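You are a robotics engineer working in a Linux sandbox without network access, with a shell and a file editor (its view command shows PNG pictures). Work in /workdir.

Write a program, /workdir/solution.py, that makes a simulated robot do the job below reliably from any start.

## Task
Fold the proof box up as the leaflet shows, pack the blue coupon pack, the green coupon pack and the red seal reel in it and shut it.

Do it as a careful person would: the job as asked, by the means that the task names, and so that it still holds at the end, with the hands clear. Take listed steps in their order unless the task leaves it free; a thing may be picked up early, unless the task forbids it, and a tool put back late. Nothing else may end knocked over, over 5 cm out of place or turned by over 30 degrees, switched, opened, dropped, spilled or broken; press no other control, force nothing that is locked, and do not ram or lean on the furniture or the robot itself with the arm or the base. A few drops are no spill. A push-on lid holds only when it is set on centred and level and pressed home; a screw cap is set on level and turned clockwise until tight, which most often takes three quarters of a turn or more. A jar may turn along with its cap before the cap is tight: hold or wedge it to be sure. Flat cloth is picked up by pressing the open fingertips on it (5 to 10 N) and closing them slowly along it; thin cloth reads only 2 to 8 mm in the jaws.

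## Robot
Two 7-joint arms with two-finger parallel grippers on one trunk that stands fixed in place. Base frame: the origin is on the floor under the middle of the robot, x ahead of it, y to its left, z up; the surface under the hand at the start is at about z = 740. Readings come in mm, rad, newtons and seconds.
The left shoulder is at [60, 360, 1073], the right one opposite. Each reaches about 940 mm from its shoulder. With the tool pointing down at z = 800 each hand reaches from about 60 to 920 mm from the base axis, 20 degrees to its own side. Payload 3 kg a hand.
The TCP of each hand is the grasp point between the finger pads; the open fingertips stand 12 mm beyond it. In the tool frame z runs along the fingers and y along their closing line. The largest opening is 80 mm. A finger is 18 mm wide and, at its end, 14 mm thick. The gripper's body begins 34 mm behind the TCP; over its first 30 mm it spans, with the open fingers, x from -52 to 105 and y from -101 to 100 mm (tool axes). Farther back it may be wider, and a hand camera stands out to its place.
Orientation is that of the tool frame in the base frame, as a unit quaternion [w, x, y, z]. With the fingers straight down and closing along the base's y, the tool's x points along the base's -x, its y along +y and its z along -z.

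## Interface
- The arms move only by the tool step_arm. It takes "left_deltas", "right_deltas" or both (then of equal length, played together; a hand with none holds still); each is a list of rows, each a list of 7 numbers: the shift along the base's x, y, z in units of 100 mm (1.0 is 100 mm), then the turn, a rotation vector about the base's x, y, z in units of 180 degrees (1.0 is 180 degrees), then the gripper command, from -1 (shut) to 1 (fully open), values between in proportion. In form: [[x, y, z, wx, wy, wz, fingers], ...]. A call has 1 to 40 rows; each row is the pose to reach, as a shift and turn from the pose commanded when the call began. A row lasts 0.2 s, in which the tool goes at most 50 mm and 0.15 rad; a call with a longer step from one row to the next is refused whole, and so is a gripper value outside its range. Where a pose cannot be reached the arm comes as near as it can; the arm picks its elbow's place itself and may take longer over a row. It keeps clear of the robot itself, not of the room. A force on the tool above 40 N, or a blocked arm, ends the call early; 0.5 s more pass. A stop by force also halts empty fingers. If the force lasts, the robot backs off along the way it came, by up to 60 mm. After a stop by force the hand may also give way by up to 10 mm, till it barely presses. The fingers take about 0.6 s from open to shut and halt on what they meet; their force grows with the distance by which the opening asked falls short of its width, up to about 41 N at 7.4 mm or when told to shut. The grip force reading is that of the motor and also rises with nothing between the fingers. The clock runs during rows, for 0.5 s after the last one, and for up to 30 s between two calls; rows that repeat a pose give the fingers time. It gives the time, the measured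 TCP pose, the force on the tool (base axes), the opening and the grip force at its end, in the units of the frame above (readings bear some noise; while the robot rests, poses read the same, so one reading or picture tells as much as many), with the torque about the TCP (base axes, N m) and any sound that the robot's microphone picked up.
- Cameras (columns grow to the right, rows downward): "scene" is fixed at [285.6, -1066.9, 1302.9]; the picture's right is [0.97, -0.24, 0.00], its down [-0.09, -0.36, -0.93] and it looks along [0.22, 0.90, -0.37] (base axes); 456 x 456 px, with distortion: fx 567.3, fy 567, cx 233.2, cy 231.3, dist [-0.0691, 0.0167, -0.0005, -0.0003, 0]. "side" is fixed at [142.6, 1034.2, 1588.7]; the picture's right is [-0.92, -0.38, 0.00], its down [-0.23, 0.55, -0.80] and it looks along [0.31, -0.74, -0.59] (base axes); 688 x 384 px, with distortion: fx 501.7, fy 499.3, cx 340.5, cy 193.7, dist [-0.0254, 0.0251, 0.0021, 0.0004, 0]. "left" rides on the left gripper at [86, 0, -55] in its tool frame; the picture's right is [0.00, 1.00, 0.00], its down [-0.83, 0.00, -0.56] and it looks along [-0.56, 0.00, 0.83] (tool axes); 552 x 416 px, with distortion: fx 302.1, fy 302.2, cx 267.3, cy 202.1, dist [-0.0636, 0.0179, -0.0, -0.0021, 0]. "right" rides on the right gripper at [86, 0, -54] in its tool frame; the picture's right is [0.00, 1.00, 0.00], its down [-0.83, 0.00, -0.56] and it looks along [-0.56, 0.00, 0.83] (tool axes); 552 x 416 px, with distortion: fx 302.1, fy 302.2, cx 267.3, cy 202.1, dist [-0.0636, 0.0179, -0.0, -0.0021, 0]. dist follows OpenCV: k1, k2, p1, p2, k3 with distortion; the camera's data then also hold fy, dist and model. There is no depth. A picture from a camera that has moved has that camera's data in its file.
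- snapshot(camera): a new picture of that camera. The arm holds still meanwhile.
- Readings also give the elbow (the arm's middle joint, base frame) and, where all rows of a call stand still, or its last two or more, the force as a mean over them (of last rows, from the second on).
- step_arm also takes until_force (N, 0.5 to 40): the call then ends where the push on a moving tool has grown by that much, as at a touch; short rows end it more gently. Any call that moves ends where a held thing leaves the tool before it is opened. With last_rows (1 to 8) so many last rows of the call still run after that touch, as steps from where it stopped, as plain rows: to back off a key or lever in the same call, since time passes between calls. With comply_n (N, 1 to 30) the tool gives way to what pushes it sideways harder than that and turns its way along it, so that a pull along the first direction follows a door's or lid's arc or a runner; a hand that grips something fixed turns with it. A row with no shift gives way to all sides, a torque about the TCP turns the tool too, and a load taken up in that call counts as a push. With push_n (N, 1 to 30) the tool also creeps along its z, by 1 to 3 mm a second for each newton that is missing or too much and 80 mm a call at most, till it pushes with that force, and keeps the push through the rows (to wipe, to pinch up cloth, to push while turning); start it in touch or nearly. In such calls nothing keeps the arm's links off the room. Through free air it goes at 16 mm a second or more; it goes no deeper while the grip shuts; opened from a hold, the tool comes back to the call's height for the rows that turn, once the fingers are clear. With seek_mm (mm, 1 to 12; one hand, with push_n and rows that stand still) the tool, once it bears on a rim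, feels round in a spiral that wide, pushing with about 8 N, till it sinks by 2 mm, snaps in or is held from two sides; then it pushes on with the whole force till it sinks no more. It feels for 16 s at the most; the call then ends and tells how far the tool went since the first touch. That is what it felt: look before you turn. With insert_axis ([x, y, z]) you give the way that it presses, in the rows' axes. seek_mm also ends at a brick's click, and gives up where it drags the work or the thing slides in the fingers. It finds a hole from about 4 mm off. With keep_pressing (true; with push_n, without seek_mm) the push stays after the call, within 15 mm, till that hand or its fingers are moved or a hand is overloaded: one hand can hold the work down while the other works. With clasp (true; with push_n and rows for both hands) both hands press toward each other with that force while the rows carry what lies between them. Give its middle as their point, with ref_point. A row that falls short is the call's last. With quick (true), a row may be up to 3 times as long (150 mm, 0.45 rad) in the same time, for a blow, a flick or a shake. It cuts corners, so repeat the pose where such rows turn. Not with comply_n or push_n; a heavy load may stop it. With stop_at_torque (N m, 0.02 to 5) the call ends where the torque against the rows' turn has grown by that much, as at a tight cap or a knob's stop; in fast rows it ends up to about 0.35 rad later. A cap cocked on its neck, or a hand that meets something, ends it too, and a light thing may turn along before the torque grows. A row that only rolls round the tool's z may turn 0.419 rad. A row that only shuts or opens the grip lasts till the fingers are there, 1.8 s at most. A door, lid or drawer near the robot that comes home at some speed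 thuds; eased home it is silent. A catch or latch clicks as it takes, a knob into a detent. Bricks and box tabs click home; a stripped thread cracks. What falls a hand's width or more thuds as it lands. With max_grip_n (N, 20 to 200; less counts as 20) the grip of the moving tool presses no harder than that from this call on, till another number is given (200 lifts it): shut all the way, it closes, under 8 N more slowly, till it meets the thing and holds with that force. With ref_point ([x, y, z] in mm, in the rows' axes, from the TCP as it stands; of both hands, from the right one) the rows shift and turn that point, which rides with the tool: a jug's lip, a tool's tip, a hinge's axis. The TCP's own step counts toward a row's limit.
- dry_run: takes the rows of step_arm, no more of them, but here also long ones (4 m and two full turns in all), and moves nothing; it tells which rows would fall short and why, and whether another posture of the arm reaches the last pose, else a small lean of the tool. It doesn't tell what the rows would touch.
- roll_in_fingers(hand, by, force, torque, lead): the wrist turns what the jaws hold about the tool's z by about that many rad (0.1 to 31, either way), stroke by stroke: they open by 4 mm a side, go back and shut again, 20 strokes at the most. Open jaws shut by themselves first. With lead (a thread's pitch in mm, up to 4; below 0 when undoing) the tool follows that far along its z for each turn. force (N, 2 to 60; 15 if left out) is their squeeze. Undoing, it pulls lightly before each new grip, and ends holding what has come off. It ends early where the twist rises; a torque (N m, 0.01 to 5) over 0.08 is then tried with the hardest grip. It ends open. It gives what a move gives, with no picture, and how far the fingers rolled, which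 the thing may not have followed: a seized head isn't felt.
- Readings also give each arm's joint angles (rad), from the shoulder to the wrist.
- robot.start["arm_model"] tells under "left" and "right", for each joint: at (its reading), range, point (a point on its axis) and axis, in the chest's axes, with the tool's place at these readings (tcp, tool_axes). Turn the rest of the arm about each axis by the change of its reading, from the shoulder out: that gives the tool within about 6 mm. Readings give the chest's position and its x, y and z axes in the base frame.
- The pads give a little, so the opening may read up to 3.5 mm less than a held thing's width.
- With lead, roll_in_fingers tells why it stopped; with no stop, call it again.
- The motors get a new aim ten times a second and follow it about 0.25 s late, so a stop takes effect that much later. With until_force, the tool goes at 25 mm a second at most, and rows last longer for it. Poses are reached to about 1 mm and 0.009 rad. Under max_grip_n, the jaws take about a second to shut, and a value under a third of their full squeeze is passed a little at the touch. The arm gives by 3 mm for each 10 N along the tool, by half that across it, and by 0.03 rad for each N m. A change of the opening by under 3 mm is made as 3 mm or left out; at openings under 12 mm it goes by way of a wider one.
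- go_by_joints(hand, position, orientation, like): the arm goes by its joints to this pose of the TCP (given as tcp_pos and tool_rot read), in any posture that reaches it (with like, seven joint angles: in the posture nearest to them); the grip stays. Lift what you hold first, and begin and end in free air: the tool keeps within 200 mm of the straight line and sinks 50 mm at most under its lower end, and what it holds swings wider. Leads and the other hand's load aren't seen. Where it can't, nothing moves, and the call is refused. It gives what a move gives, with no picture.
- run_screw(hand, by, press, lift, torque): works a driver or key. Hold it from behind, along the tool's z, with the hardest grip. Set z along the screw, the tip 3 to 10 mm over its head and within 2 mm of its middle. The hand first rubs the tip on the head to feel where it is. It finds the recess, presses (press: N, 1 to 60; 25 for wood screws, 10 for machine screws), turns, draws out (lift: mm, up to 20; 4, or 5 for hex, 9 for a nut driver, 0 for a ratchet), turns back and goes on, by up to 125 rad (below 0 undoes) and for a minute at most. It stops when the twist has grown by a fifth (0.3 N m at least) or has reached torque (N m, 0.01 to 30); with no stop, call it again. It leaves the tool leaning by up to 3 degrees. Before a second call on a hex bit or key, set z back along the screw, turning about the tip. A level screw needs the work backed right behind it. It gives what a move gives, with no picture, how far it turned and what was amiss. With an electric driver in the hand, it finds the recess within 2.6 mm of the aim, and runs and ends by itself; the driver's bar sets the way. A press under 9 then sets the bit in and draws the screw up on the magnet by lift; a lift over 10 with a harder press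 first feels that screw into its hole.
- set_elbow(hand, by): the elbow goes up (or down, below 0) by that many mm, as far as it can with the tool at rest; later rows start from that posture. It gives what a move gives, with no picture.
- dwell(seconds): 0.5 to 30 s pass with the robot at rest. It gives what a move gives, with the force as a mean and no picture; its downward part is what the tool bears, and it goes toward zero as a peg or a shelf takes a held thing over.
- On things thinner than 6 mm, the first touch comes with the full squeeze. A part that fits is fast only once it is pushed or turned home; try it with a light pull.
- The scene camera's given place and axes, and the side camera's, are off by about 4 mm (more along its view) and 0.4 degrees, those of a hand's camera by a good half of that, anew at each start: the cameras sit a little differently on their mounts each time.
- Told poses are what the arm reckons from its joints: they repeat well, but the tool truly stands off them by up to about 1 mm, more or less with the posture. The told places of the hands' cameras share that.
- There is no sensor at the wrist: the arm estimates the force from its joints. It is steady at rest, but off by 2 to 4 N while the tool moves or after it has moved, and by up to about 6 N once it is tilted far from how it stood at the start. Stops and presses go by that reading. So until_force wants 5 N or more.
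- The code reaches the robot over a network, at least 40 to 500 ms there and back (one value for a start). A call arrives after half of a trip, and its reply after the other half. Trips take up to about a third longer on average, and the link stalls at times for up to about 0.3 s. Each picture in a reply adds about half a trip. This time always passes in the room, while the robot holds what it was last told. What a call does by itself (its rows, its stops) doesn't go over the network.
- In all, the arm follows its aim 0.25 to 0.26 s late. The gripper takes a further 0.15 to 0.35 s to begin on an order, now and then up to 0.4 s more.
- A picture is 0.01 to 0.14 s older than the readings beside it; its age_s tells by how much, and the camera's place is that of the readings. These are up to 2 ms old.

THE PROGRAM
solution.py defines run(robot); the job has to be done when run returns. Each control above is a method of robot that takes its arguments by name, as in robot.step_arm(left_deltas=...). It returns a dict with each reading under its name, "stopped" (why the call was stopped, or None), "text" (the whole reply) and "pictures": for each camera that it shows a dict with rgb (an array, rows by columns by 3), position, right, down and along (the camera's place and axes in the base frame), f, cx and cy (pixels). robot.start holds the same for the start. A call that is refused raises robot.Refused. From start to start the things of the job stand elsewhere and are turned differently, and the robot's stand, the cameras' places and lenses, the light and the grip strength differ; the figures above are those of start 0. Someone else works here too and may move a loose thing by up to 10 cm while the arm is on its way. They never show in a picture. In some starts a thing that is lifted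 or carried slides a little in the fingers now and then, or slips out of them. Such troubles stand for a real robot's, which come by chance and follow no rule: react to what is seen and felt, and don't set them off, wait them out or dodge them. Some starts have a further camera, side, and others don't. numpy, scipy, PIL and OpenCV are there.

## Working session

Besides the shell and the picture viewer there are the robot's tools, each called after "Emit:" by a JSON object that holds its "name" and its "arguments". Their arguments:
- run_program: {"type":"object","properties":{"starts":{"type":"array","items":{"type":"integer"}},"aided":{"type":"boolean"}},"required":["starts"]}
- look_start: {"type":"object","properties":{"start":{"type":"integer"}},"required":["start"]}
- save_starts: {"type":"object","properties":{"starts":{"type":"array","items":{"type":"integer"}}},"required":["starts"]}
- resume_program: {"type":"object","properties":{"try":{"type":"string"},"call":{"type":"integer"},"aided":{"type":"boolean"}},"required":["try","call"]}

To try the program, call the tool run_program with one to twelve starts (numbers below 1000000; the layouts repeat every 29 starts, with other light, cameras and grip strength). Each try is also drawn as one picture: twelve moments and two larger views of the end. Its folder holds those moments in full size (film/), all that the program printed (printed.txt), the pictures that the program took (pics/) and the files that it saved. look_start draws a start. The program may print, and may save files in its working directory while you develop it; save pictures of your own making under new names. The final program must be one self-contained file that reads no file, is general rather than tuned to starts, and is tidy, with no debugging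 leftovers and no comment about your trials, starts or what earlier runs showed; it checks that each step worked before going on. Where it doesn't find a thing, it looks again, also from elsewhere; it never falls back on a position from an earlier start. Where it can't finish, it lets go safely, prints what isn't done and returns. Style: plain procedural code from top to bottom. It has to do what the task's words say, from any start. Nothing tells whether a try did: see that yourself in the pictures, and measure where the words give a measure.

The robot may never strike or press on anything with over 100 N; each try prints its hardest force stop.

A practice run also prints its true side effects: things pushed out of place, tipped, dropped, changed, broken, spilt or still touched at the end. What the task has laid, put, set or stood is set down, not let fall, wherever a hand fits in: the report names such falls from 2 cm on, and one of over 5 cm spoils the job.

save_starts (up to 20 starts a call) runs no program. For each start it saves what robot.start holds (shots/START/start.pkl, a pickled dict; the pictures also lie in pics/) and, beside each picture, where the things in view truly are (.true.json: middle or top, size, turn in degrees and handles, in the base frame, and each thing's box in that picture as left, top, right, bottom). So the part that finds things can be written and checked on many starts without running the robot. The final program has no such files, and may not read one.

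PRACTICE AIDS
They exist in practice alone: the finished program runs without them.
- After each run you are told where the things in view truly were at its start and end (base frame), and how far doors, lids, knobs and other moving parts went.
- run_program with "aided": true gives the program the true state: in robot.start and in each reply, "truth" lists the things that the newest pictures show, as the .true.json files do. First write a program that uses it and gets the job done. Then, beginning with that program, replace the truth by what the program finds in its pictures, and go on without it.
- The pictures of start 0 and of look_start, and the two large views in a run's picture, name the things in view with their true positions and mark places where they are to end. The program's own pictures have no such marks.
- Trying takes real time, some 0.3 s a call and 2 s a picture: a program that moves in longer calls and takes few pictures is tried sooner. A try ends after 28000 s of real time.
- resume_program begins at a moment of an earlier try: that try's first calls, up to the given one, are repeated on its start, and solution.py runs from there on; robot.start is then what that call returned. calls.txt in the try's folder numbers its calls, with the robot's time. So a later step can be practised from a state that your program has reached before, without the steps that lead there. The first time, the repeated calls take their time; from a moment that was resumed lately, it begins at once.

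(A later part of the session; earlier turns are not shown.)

Emit:
{"name": "run_program", "arguments": {"starts": [1,4,19,26,27,8,20,0,2,5,6,9], "aided": true}}

```text
start 1: the program ran to its end; ended at 782 s after 460 calls; force stops 0; side effects: none; picture: runs/105_start1/film.png
truly, at the start (base frame, mm): proof box middle [389.0, 32.0, 741.0], turned 3.0 degrees; blue coupon pack middle [322.0, 469.0, 750.0], turned -134.0 degrees; proof box inside top [389.0, 34.0, 743.0], turned 3.0 degrees; green coupon pack middle [633.0, 329.0, 750.0], turned 9.0 degrees; red seal reel middle [572.0, -326.0, 751.0], turned 156.0 degrees; proof box right front ear middle [511.0, -74.0, 741.0], turned to -0.0 degrees (shut 90.0, open 0.0); proof box right lid wing middle [482.0, 257.0, 741.0], turned to 0.0 degrees (shut 90.0, open 0.0); proof box lid flap middle [372.0, 349.0, 741.0], turned to 0.0 degrees (shut 90.0, open 0.0); leaflet middle [756.0, 55.0, 873.0], turned -99.0 degrees; proof box inner wall middle [398.0, -133.0, 741.0], turned to 0.0 degrees (shut 90.0, open 0.0); proof box wall top middle [397.0, -106.0, 741.0], turned to -0.0 degrees (shut 90.0, open 0.0); proof box lid middle [377.0, 248.0, 741.0], turned to 0.0 degrees (shut 90.0, open 0.0); proof box front wall middle [395.0, -78.0, 741.0], turned to -0.0 degrees (shut 90.0, open 0.0); proof box right side middle [505.0, 39.0, 741.0], turned to 0.0 degrees (shut 90.0, open 0.0); proof box right back ear middle [498.0, 149.0, 741.0], turned to 0.0 degrees (shut 90.0, open 0.0); proof box back wall middle [383.0, 143.0, 741.0], turned to -0.0 degrees (shut 90.0, open 0.0)
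truly, at the end (base frame, mm): proof box middle [441.0, -117.0, 741.0], turned 1.0 degrees; blue coupon pack middle [454.0, -73.0, 753.0], turned -177.0 degrees; proof box inside top [441.0, -115.0, 743.0], turned 1.0 degrees; green coupon pack middle [472.0, -143.0, 753.0], turned 2.0 degrees; red seal reel middle [389.0, -137.0, 754.0], turned 158.0 degrees; proof box wall top middle [442.0, -200.0, 790.0], turned to 89.0 degrees (shut 90.0, open 0.0); proof box lid middle [441.0, -109.0, 789.0], turned to 92.7 degrees (shut 90.0, open 0.0); proof box lid flap middle [442.0, -192.0, 770.0], turned to 86.9 degrees (shut 90.0, open 0.0); proof box inner wall middle [442.0, -196.0, 766.0], turned to 90.2 degrees (shut 90.0, open 0.0); proof box front wall middle [442.0, -203.0, 766.0], turned to 89.4 degrees (shut 90.0, open 0.0); proof box right front ear middle [505.0, -199.0, 766.0], turned to 89.6 degrees (shut 90.0, open 0.0); proof box right lid wing middle [529.0, -112.0, 771.0], turned to 88.9 degrees (shut 90.0, open 0.0); proof box left front ear middle [380.0, -201.0, 766.0], turned to 89.6 degrees (shut 90.0, open 0.0); proof box right side middle [533.0, -116.0, 766.0], turned to 89.2 degrees (shut 90.0, open 0.0); proof box left lid wing middle [354.0, -113.0, 771.0], turned to 89.1 degrees (shut 90.0, open 0.0); proof box left side middle [350.0, -117.0, 766.0], turned to 89.2 degrees (shut 90.0, open 0.0)
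truly, parts that move: proof box right front ear turns from 90 (shut) to 0 (open) degrees: -0 at the start, -23.8 to 145.5 on the way, 89.6 at the end; proof box right lid wing turns from 90 (shut) to 0 (open) degrees: 0 at the start, 0 to 152 on the way, 88.9 at the end; proof box lid flap turns from 90 (shut) to 0 (open) degrees: 0 at the start, 0 to 118.7 on the way, 86.9 at the end; proof box inner wall turns from 90 (shut) to 0 (open) degrees: 0 at the start, 0 to 107.8 on the way, 90.2 at the end; proof box wall top turns from 90 (shut) to 0 (open) degrees: -0 at the start, -0 to 97.3 on the way, 89 at the end; proof box lid turns from 90 (shut) to 0 (open) degrees: 0 at the start, -0.2 to 92.7 on the way, 92.7 at the end; proof box front wall turns from 90 (shut) to 0 (open) degrees: -0 at the start, -0 to 91.1 on the way, 89.4 at the end; proof box right side turns from 90 (shut) to 0 (open) degrees: 0 at the start, 0 to 144.7 on the way, 89.2 at the end
RESULT None

start 4: the program ran to its end; ended at 948 s after 488 calls; force stops 0; side effects: none; picture: runs/105_start4/film.png
truly, at the start (base frame, mm): proof box middle [588.0, -153.0, 741.0], turned 26.0 degrees; blue coupon pack middle [544.0, 230.0, 750.0], turned -22.0 degrees; proof box inside top [588.0, -151.0, 743.0], turned 26.0 degrees; green coupon pack middle [838.0, 262.0, 750.0], turned 137.0 degrees; red seal reel middle [554.0, -556.0, 751.0], turned 60.0 degrees; proof box left front ear middle [535.0, -305.0, 741.0], turned to -0.0 degrees (shut 90.0, open 0.0); proof box wall top middle [650.0, -277.0, 741.0], turned to -0.0 degrees (shut 90.0, open 0.0); proof box front wall middle [637.0, -252.0, 741.0], turned to -0.0 degrees (shut 90.0, open 0.0); proof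 box inner wall middle [662.0, -301.0, 741.0], turned to -0.0 degrees (shut 90.0, open 0.0); proof box lid flap middle [447.0, 131.0, 741.0], turned to 0.0 degrees (shut 90.0, open 0.0); proof box left side middle [485.0, -204.0, 741.0], turned to 0.0 degrees (shut 90.0, open 0.0); proof box lid middle [492.0, 41.0, 741.0], turned to -0.0 degrees (shut 90.0, open 0.0); proof box right lid wing middle [586.0, 91.0, 741.0], turned to 0.0 degrees (shut 90.0, open 0.0); proof box left lid wing middle [396.0, -3.0, 741.0], turned to 0.0 degrees (shut 90.0, open 0.0); proof box right front ear middle [742.0, -202.0, 741.0], turned to -0.0 degrees (shut 90.0, open 0.0); proof box left back ear middle [436.0, -105.0, 741.0], turned to 0.0 degrees (shut 90.0, open 0.0)
truly, at the end (base frame, mm): proof box middle [578.0, -116.0, 741.0], turned 3.0 degrees; blue coupon pack middle [593.0, -72.0, 753.0], turned 3.0 degrees; proof box inside top [577.0, -114.0, 743.0], turned 3.0 degrees; green coupon pack middle [609.0, -141.0, 753.0], turned -177.0 degrees; red seal reel middle [525.0, -137.0, 754.0], turned 70.0 degrees; proof box wall top middle [581.0, -199.0, 790.0], turned to 89.3 degrees (shut 90.0, open 0.0); proof box lid middle [577.0, -109.0, 790.0], turned to 92.6 degrees (shut 90.0, open 0.0); proof box lid flap middle [581.0, -191.0, 770.0], turned to 87.0 degrees (shut 90.0, open 0.0); proof box inner wall middle [581.0, -196.0, 766.0], turned to 89.9 degrees (shut 90.0, open 0.0); proof box front wall middle [582.0, -203.0, 766.0], turned to 89.4 degrees (shut 90.0, open 0.0); proof box right front ear middle [644.0, -196.0, 766.0], turned to 89.6 degrees (shut 90.0, open 0.0); proof box left front ear middle [519.0, -202.0, 766.0], turned to 89.6 degrees (shut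 90.0, open 0.0); proof box right lid wing middle [665.0, -108.0, 771.0], turned to 88.9 degrees (shut 90.0, open 0.0); proof box left lid wing middle [490.0, -116.0, 771.0], turned to 88.4 degrees (shut 90.0, open 0.0); proof box right side middle [669.0, -112.0, 766.0], turned to 89.2 degrees (shut 90.0, open 0.0); proof box left side middle [486.0, -120.0, 766.0], turned to 89.2 degrees (shut 90.0, open 0.0)
truly, parts that move: proof box left front ear turns from 90 (shut) to 0 (open) degrees: -0 at the start, -25.5 to 143.8 on the way, 89.6 at the end; proof box wall top turns from 90 (shut) to 0 (open) degrees: -0 at the start, -0 to 97 on the way, 89.3 at the end; proof box front wall turns from 90 (shut) to 0 (open) degrees: -0 at the start, -0 to 91.5 on the way, 89.4 at the end; proof box inner wall turns from 90 (shut) to 0 (open) degrees: -0 at the start, -0 to 102.5 on the way, 89.9 at the end; proof box lid flap turns from 90 (shut) to 0 (open) degrees: 0 at the start, 0 to 117.3 on the way, 87 at the end; proof box left side turns from 90 (shut) to 0 (open) degrees: 0 at the start, 0 to 145.3 on the way, 89.2 at the end; proof box lid turns from 90 (shut) to 0 (open) degrees: -0 at the start, -0.1 to 92.7 on the way, 92.6 at the end; proof box right lid wing turns from 90 (shut) to 0 (open) degrees: 0 at the start, 0 to 151.9 on the way, 88.9 at the end
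RESULT None

start 19: the program ran to its end; ended at 807 s after 482 calls; force stops 1, the hardest at 40 N; side effects: none; picture: runs/105_start19/film.png
truly, at the start (base frame, mm): proof box middle [505.0, -220.0, 741.0], turned -15.0 degrees; blue coupon pack middle [445.0, 232.0, 750.0], turned -139.0 degrees; proof box inside top [505.0, -218.0, 743.0], turned -15.0 degrees; green coupon pack middle [603.0, 237.0, 750.0], turned -89.0 degrees; red seal reel middle [636.0, -512.0, 751.0], turned -44.0 degrees; leaflet middle [836.0, -39.0, 873.0], turned -93.0 degrees; proof box right front ear middle [586.0, -359.0, 741.0], turned to -0.0 degrees (shut 90.0, open 0.0); proof box lid flap middle [589.0, 86.0, 741.0], turned to 0.0 degrees (shut 90.0, open 0.0); proof box right side middle [616.0, -251.0, 741.0], turned to 0.0 degrees (shut 90.0, open 0.0); proof box front wall middle [475.0, -327.0, 741.0], turned to -0.0 degrees (shut 90.0, open 0.0); proof box wall top middle [468.0, -353.0, 741.0], turned to -0.0 degrees (shut 90.0, open 0.0); proof box inner wall middle [461.0, -379.0, 741.0], turned to 0.0 degrees (shut 90.0, open 0.0); proof box right lid wing middle [665.0, -37.0, 741.0], turned to 0.0 degrees (shut 90.0, open 0.0); proof box lid middle [562.0, -11.0, 741.0], turned to 0.0 degrees (shut 90.0, open 0.0); proof box right back ear middle [645.0, -144.0, 741.0], turned to 0.0 degrees (shut 90.0, open 0.0); proof box left front ear middle [363.0, -297.0, 741.0], turned to -0.0 degrees (shut 90.0, open 0.0)
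truly, at the end (base frame, mm): proof box middle [512.0, -115.0, 741.0], turned 0.0 degrees; blue coupon pack middle [527.0, -73.0, 753.0], turned -180.0 degrees; proof box inside top [512.0, -113.0, 743.0], turned 0.0 degrees; green coupon pack middle [540.0, -144.0, 753.0], turned 0.0 degrees; red seal reel middle [461.0, -135.0, 754.0], turned -44.0 degrees; proof box wall top middle [512.0, -198.0, 790.0], turned to 88.8 degrees (shut 90.0, open 0.0); proof box lid middle [512.0, -108.0, 790.0], turned to 92.6 degrees (shut 90.0, open 0.0); proof box lid flap middle [512.0, -190.0, 770.0], turned to 87.0 degrees (shut 90.0, open 0.0); proof box inner wall middle [512.0, -195.0, 766.0], turned to 90.4 degrees (shut 90.0, open 0.0); proof box front wall middle [512.0, -202.0, 766.0], turned to 89.4 degrees (shut 90.0, open 0.0); proof box right front ear middle [575.0, -198.0, 766.0], turned to 89.6 degrees (shut 90.0, open 0.0); proof box right lid wing middle [599.0, -111.0, 771.0], turned to 89.3 degrees (shut 90.0, open 0.0); proof box left front ear middle [449.0, -198.0, 766.0], turned to 89.6 degrees (shut 90.0, open 0.0); proof box right side middle [604.0, -115.0, 766.0], turned to 89.2 degrees (shut 90.0, open 0.0); proof box left lid wing middle [425.0, -111.0, 771.0], turned to 89.0 degrees (shut 90.0, open 0.0); proof box left side middle [420.0, -115.0, 766.0], turned to 89.2 degrees (shut 90.0, open 0.0)
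truly, parts that move: proof box right front ear turns from 90 (shut) to 0 (open) degrees: -0 at the start, -21.9 to 143.7 on the way, 89.6 at the end; proof box lid flap turns from 90 (shut) to 0 (open) degrees: 0 at the start, 0 to 122.1 on the way, 87 at the end; proof box right side turns from 90 (shut) to 0 (open) degrees: 0 at the start, 0 to 144 on the way, 89.2 at the end; proof box front wall turns from 90 (shut) to 0 (open) degrees: -0 at the start, -0 to 92 on the way, 89.4 at the end; proof box wall top turns from 90 (shut) to 0 (open) degrees: -0 at the start, -0 to 97.2 on the way, 88.8 at the end; proof box inner wall turns from 90 (shut) to 0 (open) degrees: 0 at the start, 0 to 109.7 on the way, 90.4 at the end; proof box right lid wing turns from 90 (shut) to 0 (open) degrees: 0 at the start, 0 to 152.5 on the way, 89.3 at the end; proof box lid turns from 90 (shut) to 0 (open) degrees: 0 at the start, -0.3 to 92.6 on the way, 92.6 at the end
RESULT None

start 26: the program ran to its end; ended at 795 s after 478 calls; force stops 0; side effects: none; picture: runs/105_start26/film.png
truly, at the start (base frame, mm): proof box middle [654.0, -23.0, 741.0], turned 2.0 degrees; blue coupon pack middle [647.0, 390.0, 750.0], turned -117.0 degrees; proof box inside top [654.0, -22.0, 743.0], turned 2.0 degrees; green coupon pack middle [755.0, 368.0, 750.0], turned 123.0 degrees; red seal reel middle [597.0, -346.0, 751.0], turned 148.0 degrees; proof box left front ear middle [541.0, -139.0, 741.0], turned to -0.0 degrees (shut 90.0, open 0.0); proof box wall top middle [657.0, -162.0, 741.0], turned to -0.0 degrees (shut 90.0, open 0.0); proof box front wall middle [657.0, -134.0, 741.0], turned to -0.0 degrees (shut 90.0, open 0.0); proof box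 inner wall middle [658.0, -188.0, 741.0], turned to 0.0 degrees (shut 90.0, open 0.0); proof box left side middle [538.0, -26.0, 741.0], turned to 0.0 degrees (shut 90.0, open 0.0); proof box right front ear middle [772.0, -133.0, 741.0], turned to -0.0 degrees (shut 90.0, open 0.0); proof box lid flap middle [645.0, 294.0, 741.0], turned to 0.0 degrees (shut 90.0, open 0.0); proof box left lid wing middle [542.0, 193.0, 741.0], turned to 0.0 degrees (shut 90.0, open 0.0); proof box lid middle [648.0, 193.0, 741.0], turned to 0.0 degrees (shut 90.0, open 0.0); proof box right side middle [769.0, -20.0, 741.0], turned to 0.0 degrees (shut 90.0, open 0.0); proof box left back ear middle [536.0, 84.0, 741.0], turned to 0.0 degrees (shut 90.0, open 0.0)
truly, at the end (base frame, mm): proof box middle [577.0, -115.0, 741.0], turned 0.0 degrees; blue coupon pack middle [593.0, -73.0, 753.0], turned -180.0 degrees; proof box inside top [577.0, -114.0, 743.0], turned 0.0 degrees; green coupon pack middle [607.0, -143.0, 753.0], turned -180.0 degrees; red seal reel middle [525.0, -134.0, 754.0], turned 150.0 degrees; proof box wall top middle [577.0, -199.0, 790.0], turned to 88.4 degrees (shut 90.0, open 0.0); proof box lid middle [577.0, -108.0, 790.0], turned to 92.6 degrees (shut 90.0, open 0.0); proof box lid flap middle [577.0, -191.0, 770.0], turned to 87.0 degrees (shut 90.0, open 0.0); proof box inner wall middle [577.0, -195.0, 766.0], turned to 90.7 degrees (shut 90.0, open 0.0); proof box front wall middle [577.0, -202.0, 766.0], turned to 89.4 degrees (shut 90.0, open 0.0); proof box right front ear middle [639.0, -199.0, 766.0], turned to 89.6 degrees (shut 90.0, open 0.0); proof box right lid wing middle [664.0, -112.0, 771.0], turned to 88.9 degrees (shut 90.0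, open 0.0); proof box left front ear middle [514.0, -199.0, 766.0], turned to 89.6 degrees (shut 90.0, open 0.0); proof box right side middle [669.0, -116.0, 766.0], turned to 89.2 degrees (shut 90.0, open 0.0); proof box left lid wing middle [490.0, -111.0, 771.0], turned to 88.8 degrees (shut 90.0, open 0.0); proof box left side middle [485.0, -115.0, 766.0], turned to 89.2 degrees (shut 90.0, open 0.0)
truly, parts that move: proof box left front ear turns from 90 (shut) to 0 (open) degrees: -0 at the start, -25.6 to 146.8 on the way, 89.6 at the end; proof box wall top turns from 90 (shut) to 0 (open) degrees: -0 at the start, -0 to 96.8 on the way, 88.4 at the end; proof box front wall turns from 90 (shut) to 0 (open) degrees: -0 at the start, -0 to 90.9 on the way, 89.4 at the end; proof box inner wall turns from 90 (shut) to 0 (open) degrees: 0 at the start, 0 to 109 on the way, 90.7 at the end; proof box left side turns from 90 (shut) to 0 (open) degrees: 0 at the start, 0 to 145.3 on the way, 89.2 at the end; proof box right front ear turns from 90 (shut) to 0 (open) degrees: -0 at the start, -24.5 to 145.3 on the way, 89.6 at the end; proof box lid flap turns from 90 (shut) to 0 (open) degrees: 0 at the start, 0 to 120 on the way, 87 at the end; proof box left lid wing turns from 90 (shut) to 0 (open) degrees: 0 at the start, 0 to 151.9 on the way, 88.8 at the end
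RESULT None

start 27: the program ran to its end; ended at 897 s after 539 calls; force stops 0; side effects: none; picture: runs/105_start27/film.png
truly, at the start (base frame, mm): proof box middle [614.0, -26.0, 741.0], turned 50.0 degrees; blue coupon pack middle [736.0, 325.0, 750.0], turned -136.0 degrees; proof box inside top [612.0, -25.0, 743.0], turned 50.0 degrees; green coupon pack middle [519.0, 465.0, 750.0], turned 172.0 degrees; red seal reel middle [598.0, -354.0, 751.0], turned 96.0 degrees; proof box left side middle [539.0, -115.0, 741.0], turned to 0.0 degrees (shut 90.0, open 0.0); proof box left front ear middle [626.0, -187.0, 741.0], turned to -0.0 degrees (shut 90.0, open 0.0); proof box left back ear middle [455.0, -44.0, 741.0], turned to 0.0 degrees (shut 90.0, open 0.0); proof box front wall middle [699.0, -98.0, 741.0], turned to -0.0 degrees (shut 90.0, open 0.0); proof box wall top middle [720.0, -115.0, 741.0], turned to -0.0 degrees (shut 90.0, open 0.0); proof box inner wall middle [740.0, -133.0, 741.0], turned to 0.0 degrees (shut 90.0, open 0.0); proof box right lid wing middle [513.0, 195.0, 741.0], turned to 0.0 degrees (shut 90.0, open 0.0); proof box back wall middle [529.0, 45.0, 741.0], turned to -0.0 degrees (shut 90.0, open 0.0); proof box right back ear middle [603.0, 133.0, 741.0], turned to 0.0 degrees (shut 90.0, open 0.0); proof box right side middle [688.0, 62.0, 741.0], turned to 0.0 degrees (shut 90.0, open 0.0); proof box right front ear middle [774.0, -10.0, 741.0], turned to -0.0 degrees (shut 90.0, open 0.0)
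truly, at the end (base frame, mm): proof box middle [566.0, -115.0, 741.0], turned 1.0 degrees; proof box inside top [566.0, -113.0, 743.0], turned 1.0 degrees; green coupon pack middle [593.0, -139.0, 753.0], turned -180.0 degrees; red seal reel middle [513.0, -132.0, 754.0], turned 97.0 degrees; proof box wall top middle [567.0, -198.0, 790.0], turned to 90.2 degrees (shut 90.0, open 0.0); proof box lid middle [566.0, -107.0, 789.0], turned to 92.7 degrees (shut 90.0, open 0.0); proof box lid flap middle [567.0, -190.0, 770.0], turned to 86.9 degrees (shut 90.0, open 0.0); proof box inner wall middle [567.0, -194.0, 766.0], turned to 89.0 degrees (shut 90.0, open 0.0); proof box front wall middle [567.0, -201.0, 766.0], turned to 89.4 degrees (shut 90.0, open 0.0); proof box right front ear middle [629.0, -197.0, 766.0], turned to 89.6 degrees (shut 90.0, open 0.0); proof box right lid wing middle [653.0, -110.0, 771.0], turned to 89.0 degrees (shut 90.0, open 0.0); proof box left front ear middle [504.0, -199.0, 766.0], turned to 89.6 degrees (shut 90.0, open 0.0); proof box right side middle [658.0, -114.0, 766.0], turned to 89.2 degrees (shut 90.0, open 0.0); proof box left lid wing middle [478.0, -111.0, 771.0], turned to 88.4 degrees (shut 90.0, open 0.0); proof box left side middle [474.0, -116.0, 766.0], turned to 89.2 degrees (shut 90.0, open 0.0); proof box back wall middle [565.0, -27.0, 766.0], turned to 87.3 degrees (shut 90.0, open 0.0)
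truly, parts that move: proof box left side turns from 90 (shut) to 0 (open) degrees: 0 at the start, 0 to 142.6 on the way, 89.2 at the end; proof box left front ear turns from 90 (shut) to 0 (open) degrees: -0 at the start, -18.2 to 145.4 on the way, 89.6 at the end; proof box left back ear turns from 90 (shut) to 0 (open) degrees: 0 at the start, -18.2 to 155.4 on the way, 89.4 at the end; proof box front wall turns from 90 (shut) to 0 (open) degrees: -0 at the start, -0 to 91.4 on the way, 89.4 at the end; proof box wall top turns from 90 (shut) to 0 (open) degrees: -0 at the start, -0 to 97 on the way, 90.2 at the end; proof box inner wall turns from 90 (shut) to 0 (open) degrees: 0 at the start, 0 to 109.1 on the way, 89 at the end; proof box right lid wing turns from 90 (shut) to 0 (open) degrees: 0 at the start, 0 to 152.2 on the way, 89 at the end; proof box back wall turns from 90 (shut) to 0 (open) degrees: -0 at the start, -0.3 to 90.5 on the way, 87.3 at the end
RESULT None

start 8: the program ran to its end; ended at 791 s after 454 calls; force stops 0; side effects: none; picture: runs/105_start8/film.png
truly, at the start (base frame, mm): proof box middle [451.0, -193.0, 741.0], turned -6.0 degrees; blue coupon pack middle [640.0, 175.0, 750.0], turned -11.0 degrees; proof box inside top [451.0, -192.0, 743.0], turned -6.0 degrees; green coupon pack middle [509.0, 319.0, 750.0], turned -132.0 degrees; red seal reel middle [323.0, -419.0, 751.0], turned -43.0 degrees; proof box right lid wing middle [580.0, 13.0, 741.0], turned to 0.0 degrees (shut 90.0, open 0.0); proof box lid flap middle [485.0, 122.0, 741.0], turned to 0.0 degrees (shut 90.0, open 0.0); proof box front wall middle [439.0, -304.0, 741.0], turned to -0.0 degrees (shut 90.0, open 0.0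); proof box wall top middle [436.0, -331.0, 741.0], turned to -0.0 degrees (shut 90.0, open 0.0); proof box inner wall middle [433.0, -358.0, 741.0], turned to 0.0 degrees (shut 90.0, open 0.0); proof box right front ear middle [554.0, -318.0, 741.0], turned to -0.0 degrees (shut 90.0, open 0.0); proof box lid middle [475.0, 22.0, 741.0], turned to 0.0 degrees (shut 90.0, open 0.0); proof box left front ear middle [324.0, -293.0, 741.0], turned to -0.0 degrees (shut 90.0, open 0.0); proof box right side middle [566.0, -206.0, 741.0], turned to 0.0 degrees (shut 90.0, open 0.0); proof box left side middle [336.0, -181.0, 741.0], turned to 0.0 degrees (shut 90.0, open 0.0); proof box right back ear middle [578.0, -96.0, 741.0], turned to 0.0 degrees (shut 90.0, open 0.0)
truly, at the end (base frame, mm): proof box middle [445.0, -111.0, 741.0], turned 1.0 degrees; blue coupon pack middle [459.0, -70.0, 753.0], turned 1.0 degrees; proof box inside top [445.0, -109.0, 743.0], turned 1.0 degrees; green coupon pack middle [472.0, -138.0, 753.0], turned -179.0 degrees; red seal reel middle [390.0, -131.0, 754.0], turned -40.0 degrees; proof box wall top middle [446.0, -195.0, 790.0], turned to 89.5 degrees (shut 90.0, open 0.0); proof box lid middle [445.0, -104.0, 789.0], turned to 92.6 degrees (shut 90.0, open 0.0); proof box lid flap middle [445.0, -186.0, 770.0], turned to 86.9 degrees (shut 90.0, open 0.0); proof box inner wall middle [446.0, -191.0, 766.0], turned to 89.7 degrees (shut 90.0, open 0.0); proof box front wall middle [446.0, -198.0, 766.0], turned to 89.4 degrees (shut 90.0, open 0.0); proof box right front ear middle [508.0, -194.0, 766.0], turned to 89.6 degrees (shut 90.0, open 0.0); proof box right lid wing middle [532.0, -106.0, 771.0], turned to 89.0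 degrees (shut 90.0, open 0.0); proof box left front ear middle [383.0, -195.0, 766.0], turned to 89.6 degrees (shut 90.0, open 0.0); proof box right side middle [536.0, -110.0, 766.0], turned to 89.2 degrees (shut 90.0, open 0.0); proof box left lid wing middle [357.0, -108.0, 771.0], turned to 88.7 degrees (shut 90.0, open 0.0); proof box left side middle [353.0, -112.0, 766.0], turned to 89.2 degrees (shut 90.0, open 0.0)
truly, parts that move: proof box right lid wing turns from 90 (shut) to 0 (open) degrees: 0 at the start, 0 to 152 on the way, 89 at the end; proof box lid flap turns from 90 (shut) to 0 (open) degrees: 0 at the start, 0 to 120.3 on the way, 86.9 at the end; proof box front wall turns from 90 (shut) to 0 (open) degrees: -0 at the start, -0 to 91.5 on the way, 89.4 at the end; proof box wall top turns from 90 (shut) to 0 (open) degrees: -0 at the start, -0 to 97.1 on the way, 89.5 at the end; proof box inner wall turns from 90 (shut) to 0 (open) degrees: 0 at the start, 0 to 108.6 on the way, 89.7 at the end; proof box right front ear turns from 90 (shut) to 0 (open) degrees: -0 at the start, -22.6 to 143.1 on the way, 89.6 at the end; proof box lid turns from 90 (shut) to 0 (open) degrees: 0 at the start, -0.2 to 92.6 on the way, 92.6 at the end; proof box left front ear turns from 90 (shut) to 0 (open) degrees: -0 at the start, -23.6 to 144.1 on the way, 89.6 at the end
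RESULT None

start 20: the program ran to its end; ended at 854 s after 500 calls; force stops 0; side effects: none; picture: runs/105_start20/film.png
truly, at the start (base frame, mm): proof box middle [483.0, -173.0, 741.0], turned 23.0 degrees; blue coupon pack middle [548.0, 260.0, 750.0], turned 55.0 degrees; proof box inside top [483.0, -171.0, 743.0], turned 23.0 degrees; green coupon pack middle [411.0, 228.0, 750.0], turned -104.0 degrees; red seal reel middle [375.0, -402.0, 751.0], turned 28.0 degrees; proof box left front ear middle [422.0, -322.0, 741.0], turned to -0.0 degrees (shut 90.0, open 0.0); proof box left side middle [377.0, -219.0, 741.0], turned to 0.0 degrees (shut 90.0, open 0.0); proof box front wall middle [527.0, -274.0, 741.0], turned to -0.0 degrees (shut 90.0, open 0.0); proof box wall top middle [538.0, -300.0, 741.0], turned to -0.0 degrees (shut 90.0, open 0.0); proof box inner wall middle [549.0, -324.0, 741.0], turned to 0.0 degrees (shut 90.0, open 0.0); proof box right lid wing middle [493.0, 71.0, 741.0], turned to 0.0 degrees (shut 90.0, open 0.0); proof box left back ear middle [334.0, -117.0, 741.0], turned to 0.0 degrees (shut 90.0, open 0.0); proof box right back ear middle [546.0, -26.0, 741.0], turned to 0.0 degrees (shut 90.0, open 0.0); proof box right front ear middle [634.0, -230.0, 741.0], turned to -0.0 degrees (shut 90.0, open 0.0); proof box back wall middle [440.0, -71.0, 741.0], turned to -0.0 degrees (shut 90.0, open 0.0); proof box right side middle [590.0, -127.0, 741.0], turned to 0.0 degrees (shut 90.0, open 0.0)
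truly, at the end (base frame, mm): proof box middle [485.0, -112.0, 741.0], turned 1.0 degrees; blue coupon pack middle [501.0, -68.0, 753.0], turned 2.0 degrees; proof box inside top [485.0, -110.0, 743.0], turned 1.0 degrees; green coupon pack middle [515.0, -138.0, 753.0], turned 2.0 degrees; red seal reel middle [431.0, -132.0, 754.0], turned 27.0 degrees; proof box wall top middle [487.0, -195.0, 790.0], turned to 88.9 degrees (shut 90.0, open 0.0); proof box lid middle [485.0, -105.0, 789.0], turned to 92.9 degrees (shut 90.0, open 0.0); proof box lid flap middle [487.0, -187.0, 769.0], turned to 86.7 degrees (shut 90.0, open 0.0); proof box inner wall middle [487.0, -192.0, 766.0], turned to 90.3 degrees (shut 90.0, open 0.0); proof box front wall middle [487.0, -199.0, 766.0], turned to 89.4 degrees (shut 90.0, open 0.0); proof box right front ear middle [550.0, -194.0, 766.0], turned to 89.6 degrees (shut 90.0, open 0.0); proof box left front ear middle [425.0, -197.0, 766.0], turned to 89.6 degrees (shut 90.0, open 0.0); proof box right lid wing middle [572.0, -106.0, 770.0], turned to 89.0 degrees (shut 90.0, open 0.0); proof box right side middle [577.0, -110.0, 766.0], turned to 89.3 degrees (shut 90.0, open 0.0); proof box left lid wing middle [398.0, -110.0, 770.0], turned to 88.6 degrees (shut 90.0, open 0.0); proof box left side middle [393.0, -114.0, 766.0], turned to 89.3 degrees (shut 90.0, open 0.0)
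truly, parts that move: proof box left front ear turns from 90 (shut) to 0 (open) degrees: -0 at the start, -27.9 to 142.5 on the way, 89.6 at the end; proof box left side turns from 90 (shut) to 0 (open) degrees: 0 at the start, 0 to 146.5 on the way, 89.3 at the end; proof box front wall turns from 90 (shut) to 0 (open) degrees: -0 at the start, -0 to 91.4 on the way, 89.4 at the end; proof box wall top turns from 90 (shut) to 0 (open) degrees: -0 at the start, -0 to 97 on the way, 88.9 at the end; proof box inner wall turns from 90 (shut) to 0 (open) degrees: 0 at the start, 0 to 108.4 on the way, 90.3 at the end; proof box right lid wing turns from 90 (shut) to 0 (open) degrees: 0 at the start, 0 to 152.2 on the way, 89 at the end; proof box left back ear turns from 90 (shut) to 0 (open) degrees: 0 at the start, -27.9 to 153.6 on the way, 89.4 at the end; proof box right back ear turns from 90 (shut) to 0 (open) degrees: 0 at the start, -24.3 to 152.5 on the way, 89.4 at the end
RESULT None

start 0: the program ran to its end; ended at 767 s after 461 calls; force stops 0; side effects: none; picture: runs/105_start0/film.png
truly, at the start (base frame, mm): proof box middle [574.0, 46.0, 741.0], turned -25.0 degrees; blue coupon pack middle [466.0, 379.0, 750.0], turned 57.0 degrees; proof box inside top [574.0, 48.0, 743.0], turned -25.0 degrees; green coupon pack middle [727.0, 391.0, 750.0], turned 135.0 degrees; red seal reel middle [532.0, -254.0, 751.0], turned -31.0 degrees; proof box left back ear middle [516.0, 195.0, 741.0], turned to 0.0 degrees (shut 90.0, open 0.0); proof box left lid wing middle [572.0, 290.0, 741.0], turned to 0.0 degrees (shut 90.0, open 0.0); proof box right front ear middle [630.0, -104.0, 741.0], turned to -0.0 degrees (shut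 90.0, open 0.0); proof box wall top middle [515.0, -79.0, 741.0], turned to -0.0 degrees (shut 90.0, open 0.0); proof box inner wall middle [503.0, -103.0, 741.0], turned to 0.0 degrees (shut 90.0, open 0.0); proof box front wall middle [527.0, -54.0, 741.0], turned to -0.0 degrees (shut 90.0, open 0.0); proof box left side middle [469.0, 96.0, 741.0], turned to 0.0 degrees (shut 90.0, open 0.0); proof box lid middle [666.0, 242.0, 741.0], turned to 0.0 degrees (shut 90.0, open 0.0); proof box back wall middle [621.0, 147.0, 741.0], turned to -0.0 degrees (shut 90.0, open 0.0); proof box right side middle [678.0, -3.0, 741.0], turned to 0.0 degrees (shut 90.0, open 0.0); proof box lid flap middle [709.0, 334.0, 741.0], turned to 0.0 degrees (shut 90.0, open 0.0)
truly, at the end (base frame, mm): proof box middle [569.0, -119.0, 741.0], turned -3.0 degrees; blue coupon pack middle [586.0, -77.0, 753.0], turned -3.0 degrees; proof box inside top [569.0, -117.0, 743.0], turned -3.0 degrees; green coupon pack middle [595.0, -147.0, 753.0], turned 177.0 degrees; red seal reel middle [516.0, -135.0, 754.0], turned -33.0 degrees; proof box wall top middle [565.0, -202.0, 790.0], turned to 89.3 degrees (shut 90.0, open 0.0); proof box lid middle [570.0, -112.0, 789.0], turned to 92.8 degrees (shut 90.0, open 0.0); proof box lid flap middle [566.0, -194.0, 769.0], turned to 86.8 degrees (shut 90.0, open 0.0); proof box inner wall middle [566.0, -199.0, 766.0], turned to 89.8 degrees (shut 90.0, open 0.0); proof box front wall middle [565.0, -206.0, 766.0], turned to 89.4 degrees (shut 90.0, open 0.0); proof box right lid wing middle [657.0, -119.0, 771.0], turned to 88.8 degrees (shut 90.0, open 0.0); proof box right side middle [661.0, -123.0, 766.0], turned to 89.2 degrees (shut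 90.0, open 0.0); proof box left front ear middle [503.0, -199.0, 766.0], turned to 89.6 degrees (shut 90.0, open 0.0); proof box left lid wing middle [482.0, -111.0, 771.0], turned to 88.1 degrees (shut 90.0, open 0.0); proof box left side middle [478.0, -115.0, 766.0], turned to 89.2 degrees (shut 90.0, open 0.0); proof box back wall middle [573.0, -31.0, 766.0], turned to 87.3 degrees (shut 90.0, open 0.0)
truly, parts that move: proof box left back ear turns from 90 (shut) to 0 (open) degrees: 0 at the start, -18.4 to 152.8 on the way, 89.4 at the end; proof box left lid wing turns from 90 (shut) to 0 (open) degrees: 0 at the start, 0 to 150.5 on the way, 88.1 at the end; proof box right front ear turns from 90 (shut) to 0 (open) degrees: -0 at the start, -27.9 to 145.3 on the way, 89.6 at the end; proof box wall top turns from 90 (shut) to 0 (open) degrees: -0 at the start, -0 to 97.3 on the way, 89.3 at the end; proof box inner wall turns from 90 (shut) to 0 (open) degrees: 0 at the start, 0 to 101.8 on the way, 89.8 at the end; proof box front wall turns from 90 (shut) to 0 (open) degrees: -0 at the start, -0 to 91.6 on the way, 89.4 at the end; proof box left side turns from 90 (shut) to 0 (open) degrees: 0 at the start, 0 to 142.7 on the way, 89.2 at the end; proof box lid turns from 90 (shut) to 0 (open) degrees: 0 at the start, -0.1 to 92.9 on the way, 92.8 at the end
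RESULT None

start 2: the program ran to its end; ended at 830 s after 472 calls; force stops 0; side effects: none; picture: runs/105_start2/film.png
truly, at the start (base frame, mm): proof box middle [470.0, -186.0, 741.0], turned -17.0 degrees; blue coupon pack middle [452.0, 268.0, 750.0], turned -103.0 degrees; proof box inside top [470.0, -185.0, 743.0], turned -17.0 degrees; green coupon pack middle [488.0, 413.0, 750.0], turned 143.0 degrees; red seal reel middle [588.0, -457.0, 751.0], turned 93.0 degrees; proof box wall top middle [430.0, -319.0, 741.0], turned to -0.0 degrees (shut 90.0, open 0.0); proof box front wall middle [438.0, -292.0, 741.0], turned to -0.0 degrees (shut 90.0, open 0.0); proof box inner wall middle [422.0, -344.0, 741.0], turned to 0.0 degrees (shut 90.0, open 0.0); proof box right front ear middle [548.0, -327.0, 741.0], turned to -0.0 degrees (shut 90.0, open 0.0); proof box lid flap middle [561.0, 117.0, 741.0], turned to 0.0 degrees (shut 90.0, open 0.0); proof box lid middle [532.0, 21.0, 741.0], turned to 0.0 degrees (shut 90.0, open 0.0); proof box right side middle [581.0, -220.0, 741.0], turned to 0.0 degrees (shut 90.0, open 0.0); proof box left front ear middle [327.0, -261.0, 741.0], turned to -0.0 degrees (shut 90.0, open 0.0); proof box right lid wing middle [634.0, -7.0, 741.0], turned to 0.0 degrees (shut 90.0, open 0.0); proof box left lid wing middle [432.0, 54.0, 741.0], turned to 0.0 degrees (shut 90.0, open 0.0); proof box left side middle [359.0, -153.0, 741.0], turned to 0.0 degrees (shut 90.0, open 0.0)
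truly, at the end (base frame, mm): proof box middle [505.0, -115.0, 741.0], turned -1.0 degrees; blue coupon pack middle [520.0, -71.0, 753.0], turned -1.0 degrees; proof box inside top [505.0, -113.0, 743.0], turned -1.0 degrees; green coupon pack middle [532.0, -140.0, 753.0], turned 179.0 degrees; red seal reel middle [451.0, -130.0, 754.0], turned 95.0 degrees; proof box wall top middle [503.0, -198.0, 790.0], turned to 89.7 degrees (shut 90.0, open 0.0); proof box lid middle [505.0, -108.0, 789.0], turned to 92.7 degrees (shut 90.0, open 0.0); proof box lid flap middle [503.0, -190.0, 770.0], turned to 86.9 degrees (shut 90.0, open 0.0); proof box inner wall middle [503.0, -194.0, 766.0], turned to 89.5 degrees (shut 90.0, open 0.0); proof box front wall middle [503.0, -202.0, 766.0], turned to 89.4 degrees (shut 90.0, open 0.0); proof box right front ear middle [565.0, -200.0, 766.0], turned to 89.6 degrees (shut 90.0, open 0.0); proof box right lid wing middle [592.0, -113.0, 771.0], turned to 89.3 degrees (shut 90.0, open 0.0); proof box right side middle [596.0, -117.0, 766.0], turned to 89.2 degrees (shut 90.0, open 0.0); proof box left front ear middle [440.0, -197.0, 766.0], turned to 89.6 degrees (shut 90.0, open 0.0); proof box left lid wing middle [417.0, -109.0, 771.0], turned to 87.7 degrees (shut 90.0, open 0.0); proof box left side middle [413.0, -112.0, 766.0], turned to 89.2 degrees (shut 90.0, open 0.0)
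truly, parts that move: proof box wall top turns from 90 (shut) to 0 (open) degrees: -0 at the start, -0 to 97.6 on the way, 89.7 at the end; proof box front wall turns from 90 (shut) to 0 (open) degrees: -0 at the start, -0 to 91.2 on the way, 89.4 at the end; proof box inner wall turns from 90 (shut) to 0 (open) degrees: 0 at the start, 0 to 109.6 on the way, 89.5 at the end; proof box right front ear turns from 90 (shut) to 0 (open) degrees: -0 at the start, -27.2 to 144.7 on the way, 89.6 at the end; proof box lid flap turns from 90 (shut) to 0 (open) degrees: 0 at the start, 0 to 116.5 on the way, 86.9 at the end; proof box lid turns from 90 (shut) to 0 (open) degrees: 0 at the start, -0.1 to 92.7 on the way, 92.7 at the end; proof box right side turns from 90 (shut) to 0 (open) degrees: 0 at the start, 0 to 145.9 on the way, 89.2 at the end; proof box left front ear turns from 90 (shut) to 0 (open) degrees: -0 at the start, -21.5 to 145.2 on the way, 89.6 at the end
RESULT None

start 5: the program ran to its end; ended at 743 s after 459 calls; force stops 0; side effects: none; picture: runs/105_start5/film.png
truly, at the start (base frame, mm): proof box middle [540.0, -49.0, 741.0], turned -14.0 degrees; blue coupon pack middle [476.0, 323.0, 750.0], turned -54.0 degrees; proof box inside top [540.0, -47.0, 743.0], turned -14.0 degrees; green coupon pack middle [622.0, 365.0, 750.0], turned 65.0 degrees; red seal reel middle [596.0, -350.0, 751.0], turned -109.0 degrees; proof box lid flap middle [617.0, 258.0, 741.0], turned to 0.0 degrees (shut 90.0, open 0.0); proof box left lid wing middle [491.0, 190.0, 741.0], turned to 0.0 degrees (shut 90.0, open 0.0); proof box lid middle [593.0, 161.0, 741.0], turned to 0.0 degrees (shut 90.0, open 0.0); proof box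 right front ear middle [624.0, -186.0, 741.0], turned to -0.0 degrees (shut 90.0, open 0.0); proof box right lid wing middle [696.0, 138.0, 741.0], turned to 0.0 degrees (shut 90.0, open 0.0); proof box back wall middle [567.0, 58.0, 741.0], turned to -0.0 degrees (shut 90.0, open 0.0); proof box left back ear middle [455.0, 86.0, 741.0], turned to 0.0 degrees (shut 90.0, open 0.0); proof box inner wall middle [499.0, -209.0, 741.0], turned to 0.0 degrees (shut 90.0, open 0.0); proof box wall top middle [506.0, -183.0, 741.0], turned to -0.0 degrees (shut 90.0, open 0.0); proof box front wall middle [512.0, -156.0, 741.0], turned to -0.0 degrees (shut 90.0, open 0.0); proof box right side middle [652.0, -77.0, 741.0], turned to 0.0 degrees (shut 90.0, open 0.0)
truly, at the end (base frame, mm): proof box middle [568.0, -118.0, 741.0], turned -2.0 degrees; blue coupon pack middle [585.0, -74.0, 753.0], turned -1.0 degrees; proof box inside top [568.0, -117.0, 743.0], turned -2.0 degrees; green coupon pack middle [592.0, -144.0, 753.0], turned 178.0 degrees; red seal reel middle [514.0, -133.0, 754.0], turned -114.0 degrees; proof box wall top middle [565.0, -202.0, 790.0], turned to 89.2 degrees (shut 90.0, open 0.0); proof box lid middle [568.0, -111.0, 789.0], turned to 92.7 degrees (shut 90.0, open 0.0); proof box lid flap middle [566.0, -193.0, 770.0], turned to 86.9 degrees (shut 90.0, open 0.0); proof box inner wall middle [565.0, -198.0, 766.0], turned to 90.0 degrees (shut 90.0, open 0.0); proof box front wall middle [565.0, -205.0, 766.0], turned to 89.4 degrees (shut 90.0, open 0.0); proof box right front ear middle [628.0, -203.0, 766.0], turned to 89.6 degrees (shut 90.0, open 0.0); proof box right lid wing middle [655.0, -117.0, 771.0], turned to 88.8 degrees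 (shut 90.0, open 0.0); proof box left front ear middle [503.0, -200.0, 766.0], turned to 89.6 degrees (shut 90.0, open 0.0); proof box right side middle [659.0, -121.0, 766.0], turned to 89.2 degrees (shut 90.0, open 0.0); proof box left lid wing middle [480.0, -112.0, 771.0], turned to 87.7 degrees (shut 90.0, open 0.0); proof box left side middle [476.0, -116.0, 766.0], turned to 89.2 degrees (shut 90.0, open 0.0)
truly, parts that move: proof box lid flap turns from 90 (shut) to 0 (open) degrees: 0 at the start, 0 to 113.2 on the way, 86.9 at the end; proof box left lid wing turns from 90 (shut) to 0 (open) degrees: 0 at the start, 0 to 149.5 on the way, 87.7 at the end; proof box lid turns from 90 (shut) to 0 (open) degrees: 0 at the start, -0.2 to 92.7 on the way, 92.7 at the end; proof box right front ear turns from 90 (shut) to 0 (open) degrees: -0 at the start, -26.9 to 143.3 on the way, 89.6 at the end; proof box right lid wing turns from 90 (shut) to 0 (open) degrees: 0 at the start, 0 to 152.1 on the way, 88.8 at the end; proof box back wall turns from 90 (shut) to 0 (open) degrees: -0 at the start, -0.7 to 90.5 on the way, 87.3 at the end; proof box left back ear turns from 90 (shut) to 0 (open) degrees: 0 at the start, -21.9 to 154.4 on the way, 89.4 at the end; proof box inner wall turns from 90 (shut) to 0 (open) degrees: 0 at the start, 0 to 108.2 on the way, 90 at the end
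RESULT None

start 6: the program ran to its end; ended at 812 s after 491 calls; force stops 0; side effects: none; picture: runs/105_start6/film.png
truly, at the start (base frame, mm): proof box middle [540.0, 8.0, 741.0], turned 28.0 degrees; blue coupon pack middle [487.0, 380.0, 750.0], turned -107.0 degrees; proof box inside top [540.0, 9.0, 743.0], turned 28.0 degrees; green coupon pack middle [756.0, 292.0, 750.0], turned -65.0 degrees; red seal reel middle [665.0, -329.0, 751.0], turned 101.0 degrees; proof box left front ear middle [492.0, -146.0, 741.0], turned to -0.0 degrees (shut 90.0, open 0.0); proof box inner wall middle [619.0, -138.0, 741.0], turned to -0.0 degrees (shut 90.0, open 0.0); proof box wall top middle [606.0, -114.0, 741.0], turned to -0.0 degrees (shut 90.0, open 0.0); proof box front wall middle [593.0, -90.0, 741.0], turned to -0.0 degrees (shut 90.0, open 0.0); proof box right lid wing middle [529.0, 251.0, 741.0], turned to 0.0 degrees (shut 90.0, open 0.0); proof box left side middle [439.0, -48.0, 741.0], turned to 0.0 degrees (shut 90.0, open 0.0); proof box right back ear middle [589.0, 159.0, 741.0], turned to 0.0 degrees (shut 90.0, open 0.0); proof box lid flap middle [389.0, 287.0, 741.0], turned to 0.0 degrees (shut 90.0, open 0.0); proof box lid middle [437.0, 198.0, 741.0], turned to -0.0 degrees (shut 90.0, open 0.0); proof box right front ear middle [695.0, -36.0, 741.0], turned to -0.0 degrees (shut 90.0, open 0.0); proof box back wall middle [488.0, 105.0, 741.0], turned to -0.0 degrees (shut 90.0, open 0.0)
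truly, at the end (base frame, mm): proof box middle [565.0, -116.0, 741.0], turned 1.0 degrees; blue coupon pack middle [581.0, -73.0, 753.0], turned 0.0 degrees; proof box inside top [565.0, -114.0, 743.0], turned 1.0 degrees; green coupon pack middle [593.0, -144.0, 753.0], turned 1.0 degrees; red seal reel middle [513.0, -136.0, 754.0], turned 103.0 degrees; proof box wall top middle [566.0, -200.0, 790.0], turned to 88.5 degrees (shut 90.0, open 0.0); proof box lid middle [565.0, -109.0, 790.0], turned to 92.6 degrees (shut 90.0, open 0.0); proof box lid flap middle [566.0, -191.0, 770.0], turned to 87.0 degrees (shut 90.0, open 0.0); proof box inner wall middle [566.0, -196.0, 766.0], turned to 90.6 degrees (shut 90.0, open 0.0); proof box front wall middle [566.0, -203.0, 766.0], turned to 89.4 degrees (shut 90.0, open 0.0); proof box right front ear middle [628.0, -199.0, 766.0], turned to 89.6 degrees (shut 90.0, open 0.0); proof box right lid wing middle [652.0, -111.0, 771.0], turned to 88.5 degrees (shut 90.0, open 0.0); proof box left front ear middle [503.0, -200.0, 766.0], turned to 89.6 degrees (shut 90.0, open 0.0); proof box right side middle [657.0, -115.0, 766.0], turned to 89.2 degrees (shut 90.0, open 0.0); proof box left lid wing middle [477.0, -113.0, 771.0], turned to 88.4 degrees (shut 90.0, open 0.0); proof box left side middle [473.0, -117.0, 766.0], turned to 89.2 degrees (shut 90.0, open 0.0)
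truly, parts that move: proof box left front ear turns from 90 (shut) to 0 (open) degrees: -0 at the start, -25.1 to 144.6 on the way, 89.6 at the end; proof box inner wall turns from 90 (shut) to 0 (open) degrees: -0 at the start, -0 to 109.1 on the way, 90.6 at the end; proof box wall top turns from 90 (shut) to 0 (open) degrees: -0 at the start, -0 to 97.4 on the way, 88.5 at the end; proof box front wall turns from 90 (shut) to 0 (open) degrees: -0 at the start, -0 to 91.6 on the way, 89.4 at the end; proof box right lid wing turns from 90 (shut) to 0 (open) degrees: 0 at the start, 0 to 151.5 on the way, 88.5 at the end; proof box left side turns from 90 (shut) to 0 (open) degrees: 0 at the start, 0 to 145.1 on the way, 89.2 at the end; proof box right back ear turns from 90 (shut) to 0 (open) degrees: 0 at the start, -21.4 to 152.2 on the way, 89.4 at the end; proof box lid flap turns from 90 (shut) to 0 (open) degrees: 0 at the start, 0 to 121.1 on the way, 87 at the end
RESULT None

start 9: the program ran to its end; ended at 877 s after 524 calls; force stops 1, the hardest at 40 N; side effects: none; picture: runs/105_start9/film.png
truly, at the start (base frame, mm): proof box middle [449.0, -12.0, 741.0], turned -20.0 degrees; blue coupon pack middle [780.0, 338.0, 750.0], turned -168.0 degrees; proof box inside top [449.0, -10.0, 743.0], turned -20.0 degrees; green coupon pack middle [512.0, 357.0, 750.0], turned -8.0 degrees; red seal reel middle [530.0, -259.0, 751.0], turned -112.0 degrees; proof box lid flap middle [558.0, 286.0, 741.0], turned to 0.0 degrees (shut 90.0, open 0.0); proof box left lid wing middle [425.0, 230.0, 741.0], turned to 0.0 degrees (shut 90.0, open 0.0); proof box lid middle [523.0, 191.0, 741.0], turned to 0.0 degrees (shut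 90.0, open 0.0); proof box right lid wing middle [624.0, 158.0, 741.0], turned to 0.0 degrees (shut 90.0, open 0.0); proof box right front ear middle [519.0, -157.0, 741.0], turned to -0.0 degrees (shut 90.0, open 0.0); proof box right side middle [558.0, -52.0, 741.0], turned to 0.0 degrees (shut 90.0, open 0.0); proof box left back ear middle [378.0, 131.0, 741.0], turned to 0.0 degrees (shut 90.0, open 0.0); proof box back wall middle [487.0, 92.0, 741.0], turned to -0.0 degrees (shut 90.0, open 0.0); proof box front wall middle [411.0, -116.0, 741.0], turned to -0.0 degrees (shut 90.0, open 0.0); proof box wall top middle [401.0, -142.0, 741.0], turned to -0.0 degrees (shut 90.0, open 0.0); proof box inner wall middle [392.0, -167.0, 741.0], turned to 0.0 degrees (shut 90.0, open 0.0)
truly, at the end (base frame, mm): proof box middle [481.0, -119.0, 741.0], turned -2.0 degrees; blue coupon pack middle [498.0, -74.0, 753.0], turned -180.0 degrees; proof box inside top [481.0, -117.0, 743.0], turned -2.0 degrees; red seal reel middle [427.0, -135.0, 754.0], turned -114.0 degrees; proof box wall top middle [478.0, -202.0, 790.0], turned to 89.3 degrees (shut 90.0, open 0.0); proof box lid middle [481.0, -111.0, 789.0], turned to 92.7 degrees (shut 90.0, open 0.0); proof box lid flap middle [478.0, -194.0, 770.0], turned to 86.9 degrees (shut 90.0, open 0.0); proof box inner wall middle [478.0, -198.0, 766.0], turned to 89.9 degrees (shut 90.0, open 0.0); proof box front wall middle [478.0, -205.0, 766.0], turned to 89.4 degrees (shut 90.0, open 0.0); proof box right front ear middle [541.0, -204.0, 766.0], turned to 89.6 degrees (shut 90.0, open 0.0); proof box right lid wing middle [568.0, -117.0, 771.0], turned to 88.9 degrees (shut 90.0, open 0.0); proof box right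 side middle [572.0, -121.0, 766.0], turned to 89.2 degrees (shut 90.0, open 0.0); proof box left front ear middle [416.0, -200.0, 766.0], turned to 89.6 degrees (shut 90.0, open 0.0); proof box left lid wing middle [393.0, -112.0, 771.0], turned to 87.7 degrees (shut 90.0, open 0.0); proof box left side middle [389.0, -116.0, 766.0], turned to 89.2 degrees (shut 90.0, open 0.0); proof box back wall middle [483.0, -31.0, 766.0], turned to 87.3 degrees (shut 90.0, open 0.0)
truly, parts that move: proof box lid flap turns from 90 (shut) to 0 (open) degrees: 0 at the start, 0 to 116.5 on the way, 86.9 at the end; proof box left lid wing turns from 90 (shut) to 0 (open) degrees: 0 at the start, 0 to 148.8 on the way, 87.7 at the end; proof box lid turns from 90 (shut) to 0 (open) degrees: 0 at the start, -0.2 to 92.7 on the way, 92.7 at the end; proof box right lid wing turns from 90 (shut) to 0 (open) degrees: 0 at the start, 0 to 152.2 on the way, 88.9 at the end; proof box right front ear turns from 90 (shut) to 0 (open) degrees: -0 at the start, -27.9 to 145.5 on the way, 89.6 at the end; proof box right side turns from 90 (shut) to 0 (open) degrees: 0 at the start, 0 to 146.6 on the way, 89.2 at the end; proof box left back ear turns from 90 (shut) to 0 (open) degrees: 0 at the start, -24.9 to 153.6 on the way, 89.4 at the end; proof box back wall turns from 90 (shut) to 0 (open) degrees: -0 at the start, -0.6 to 90.5 on the way, 87.3 at the end
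RESULT None
```

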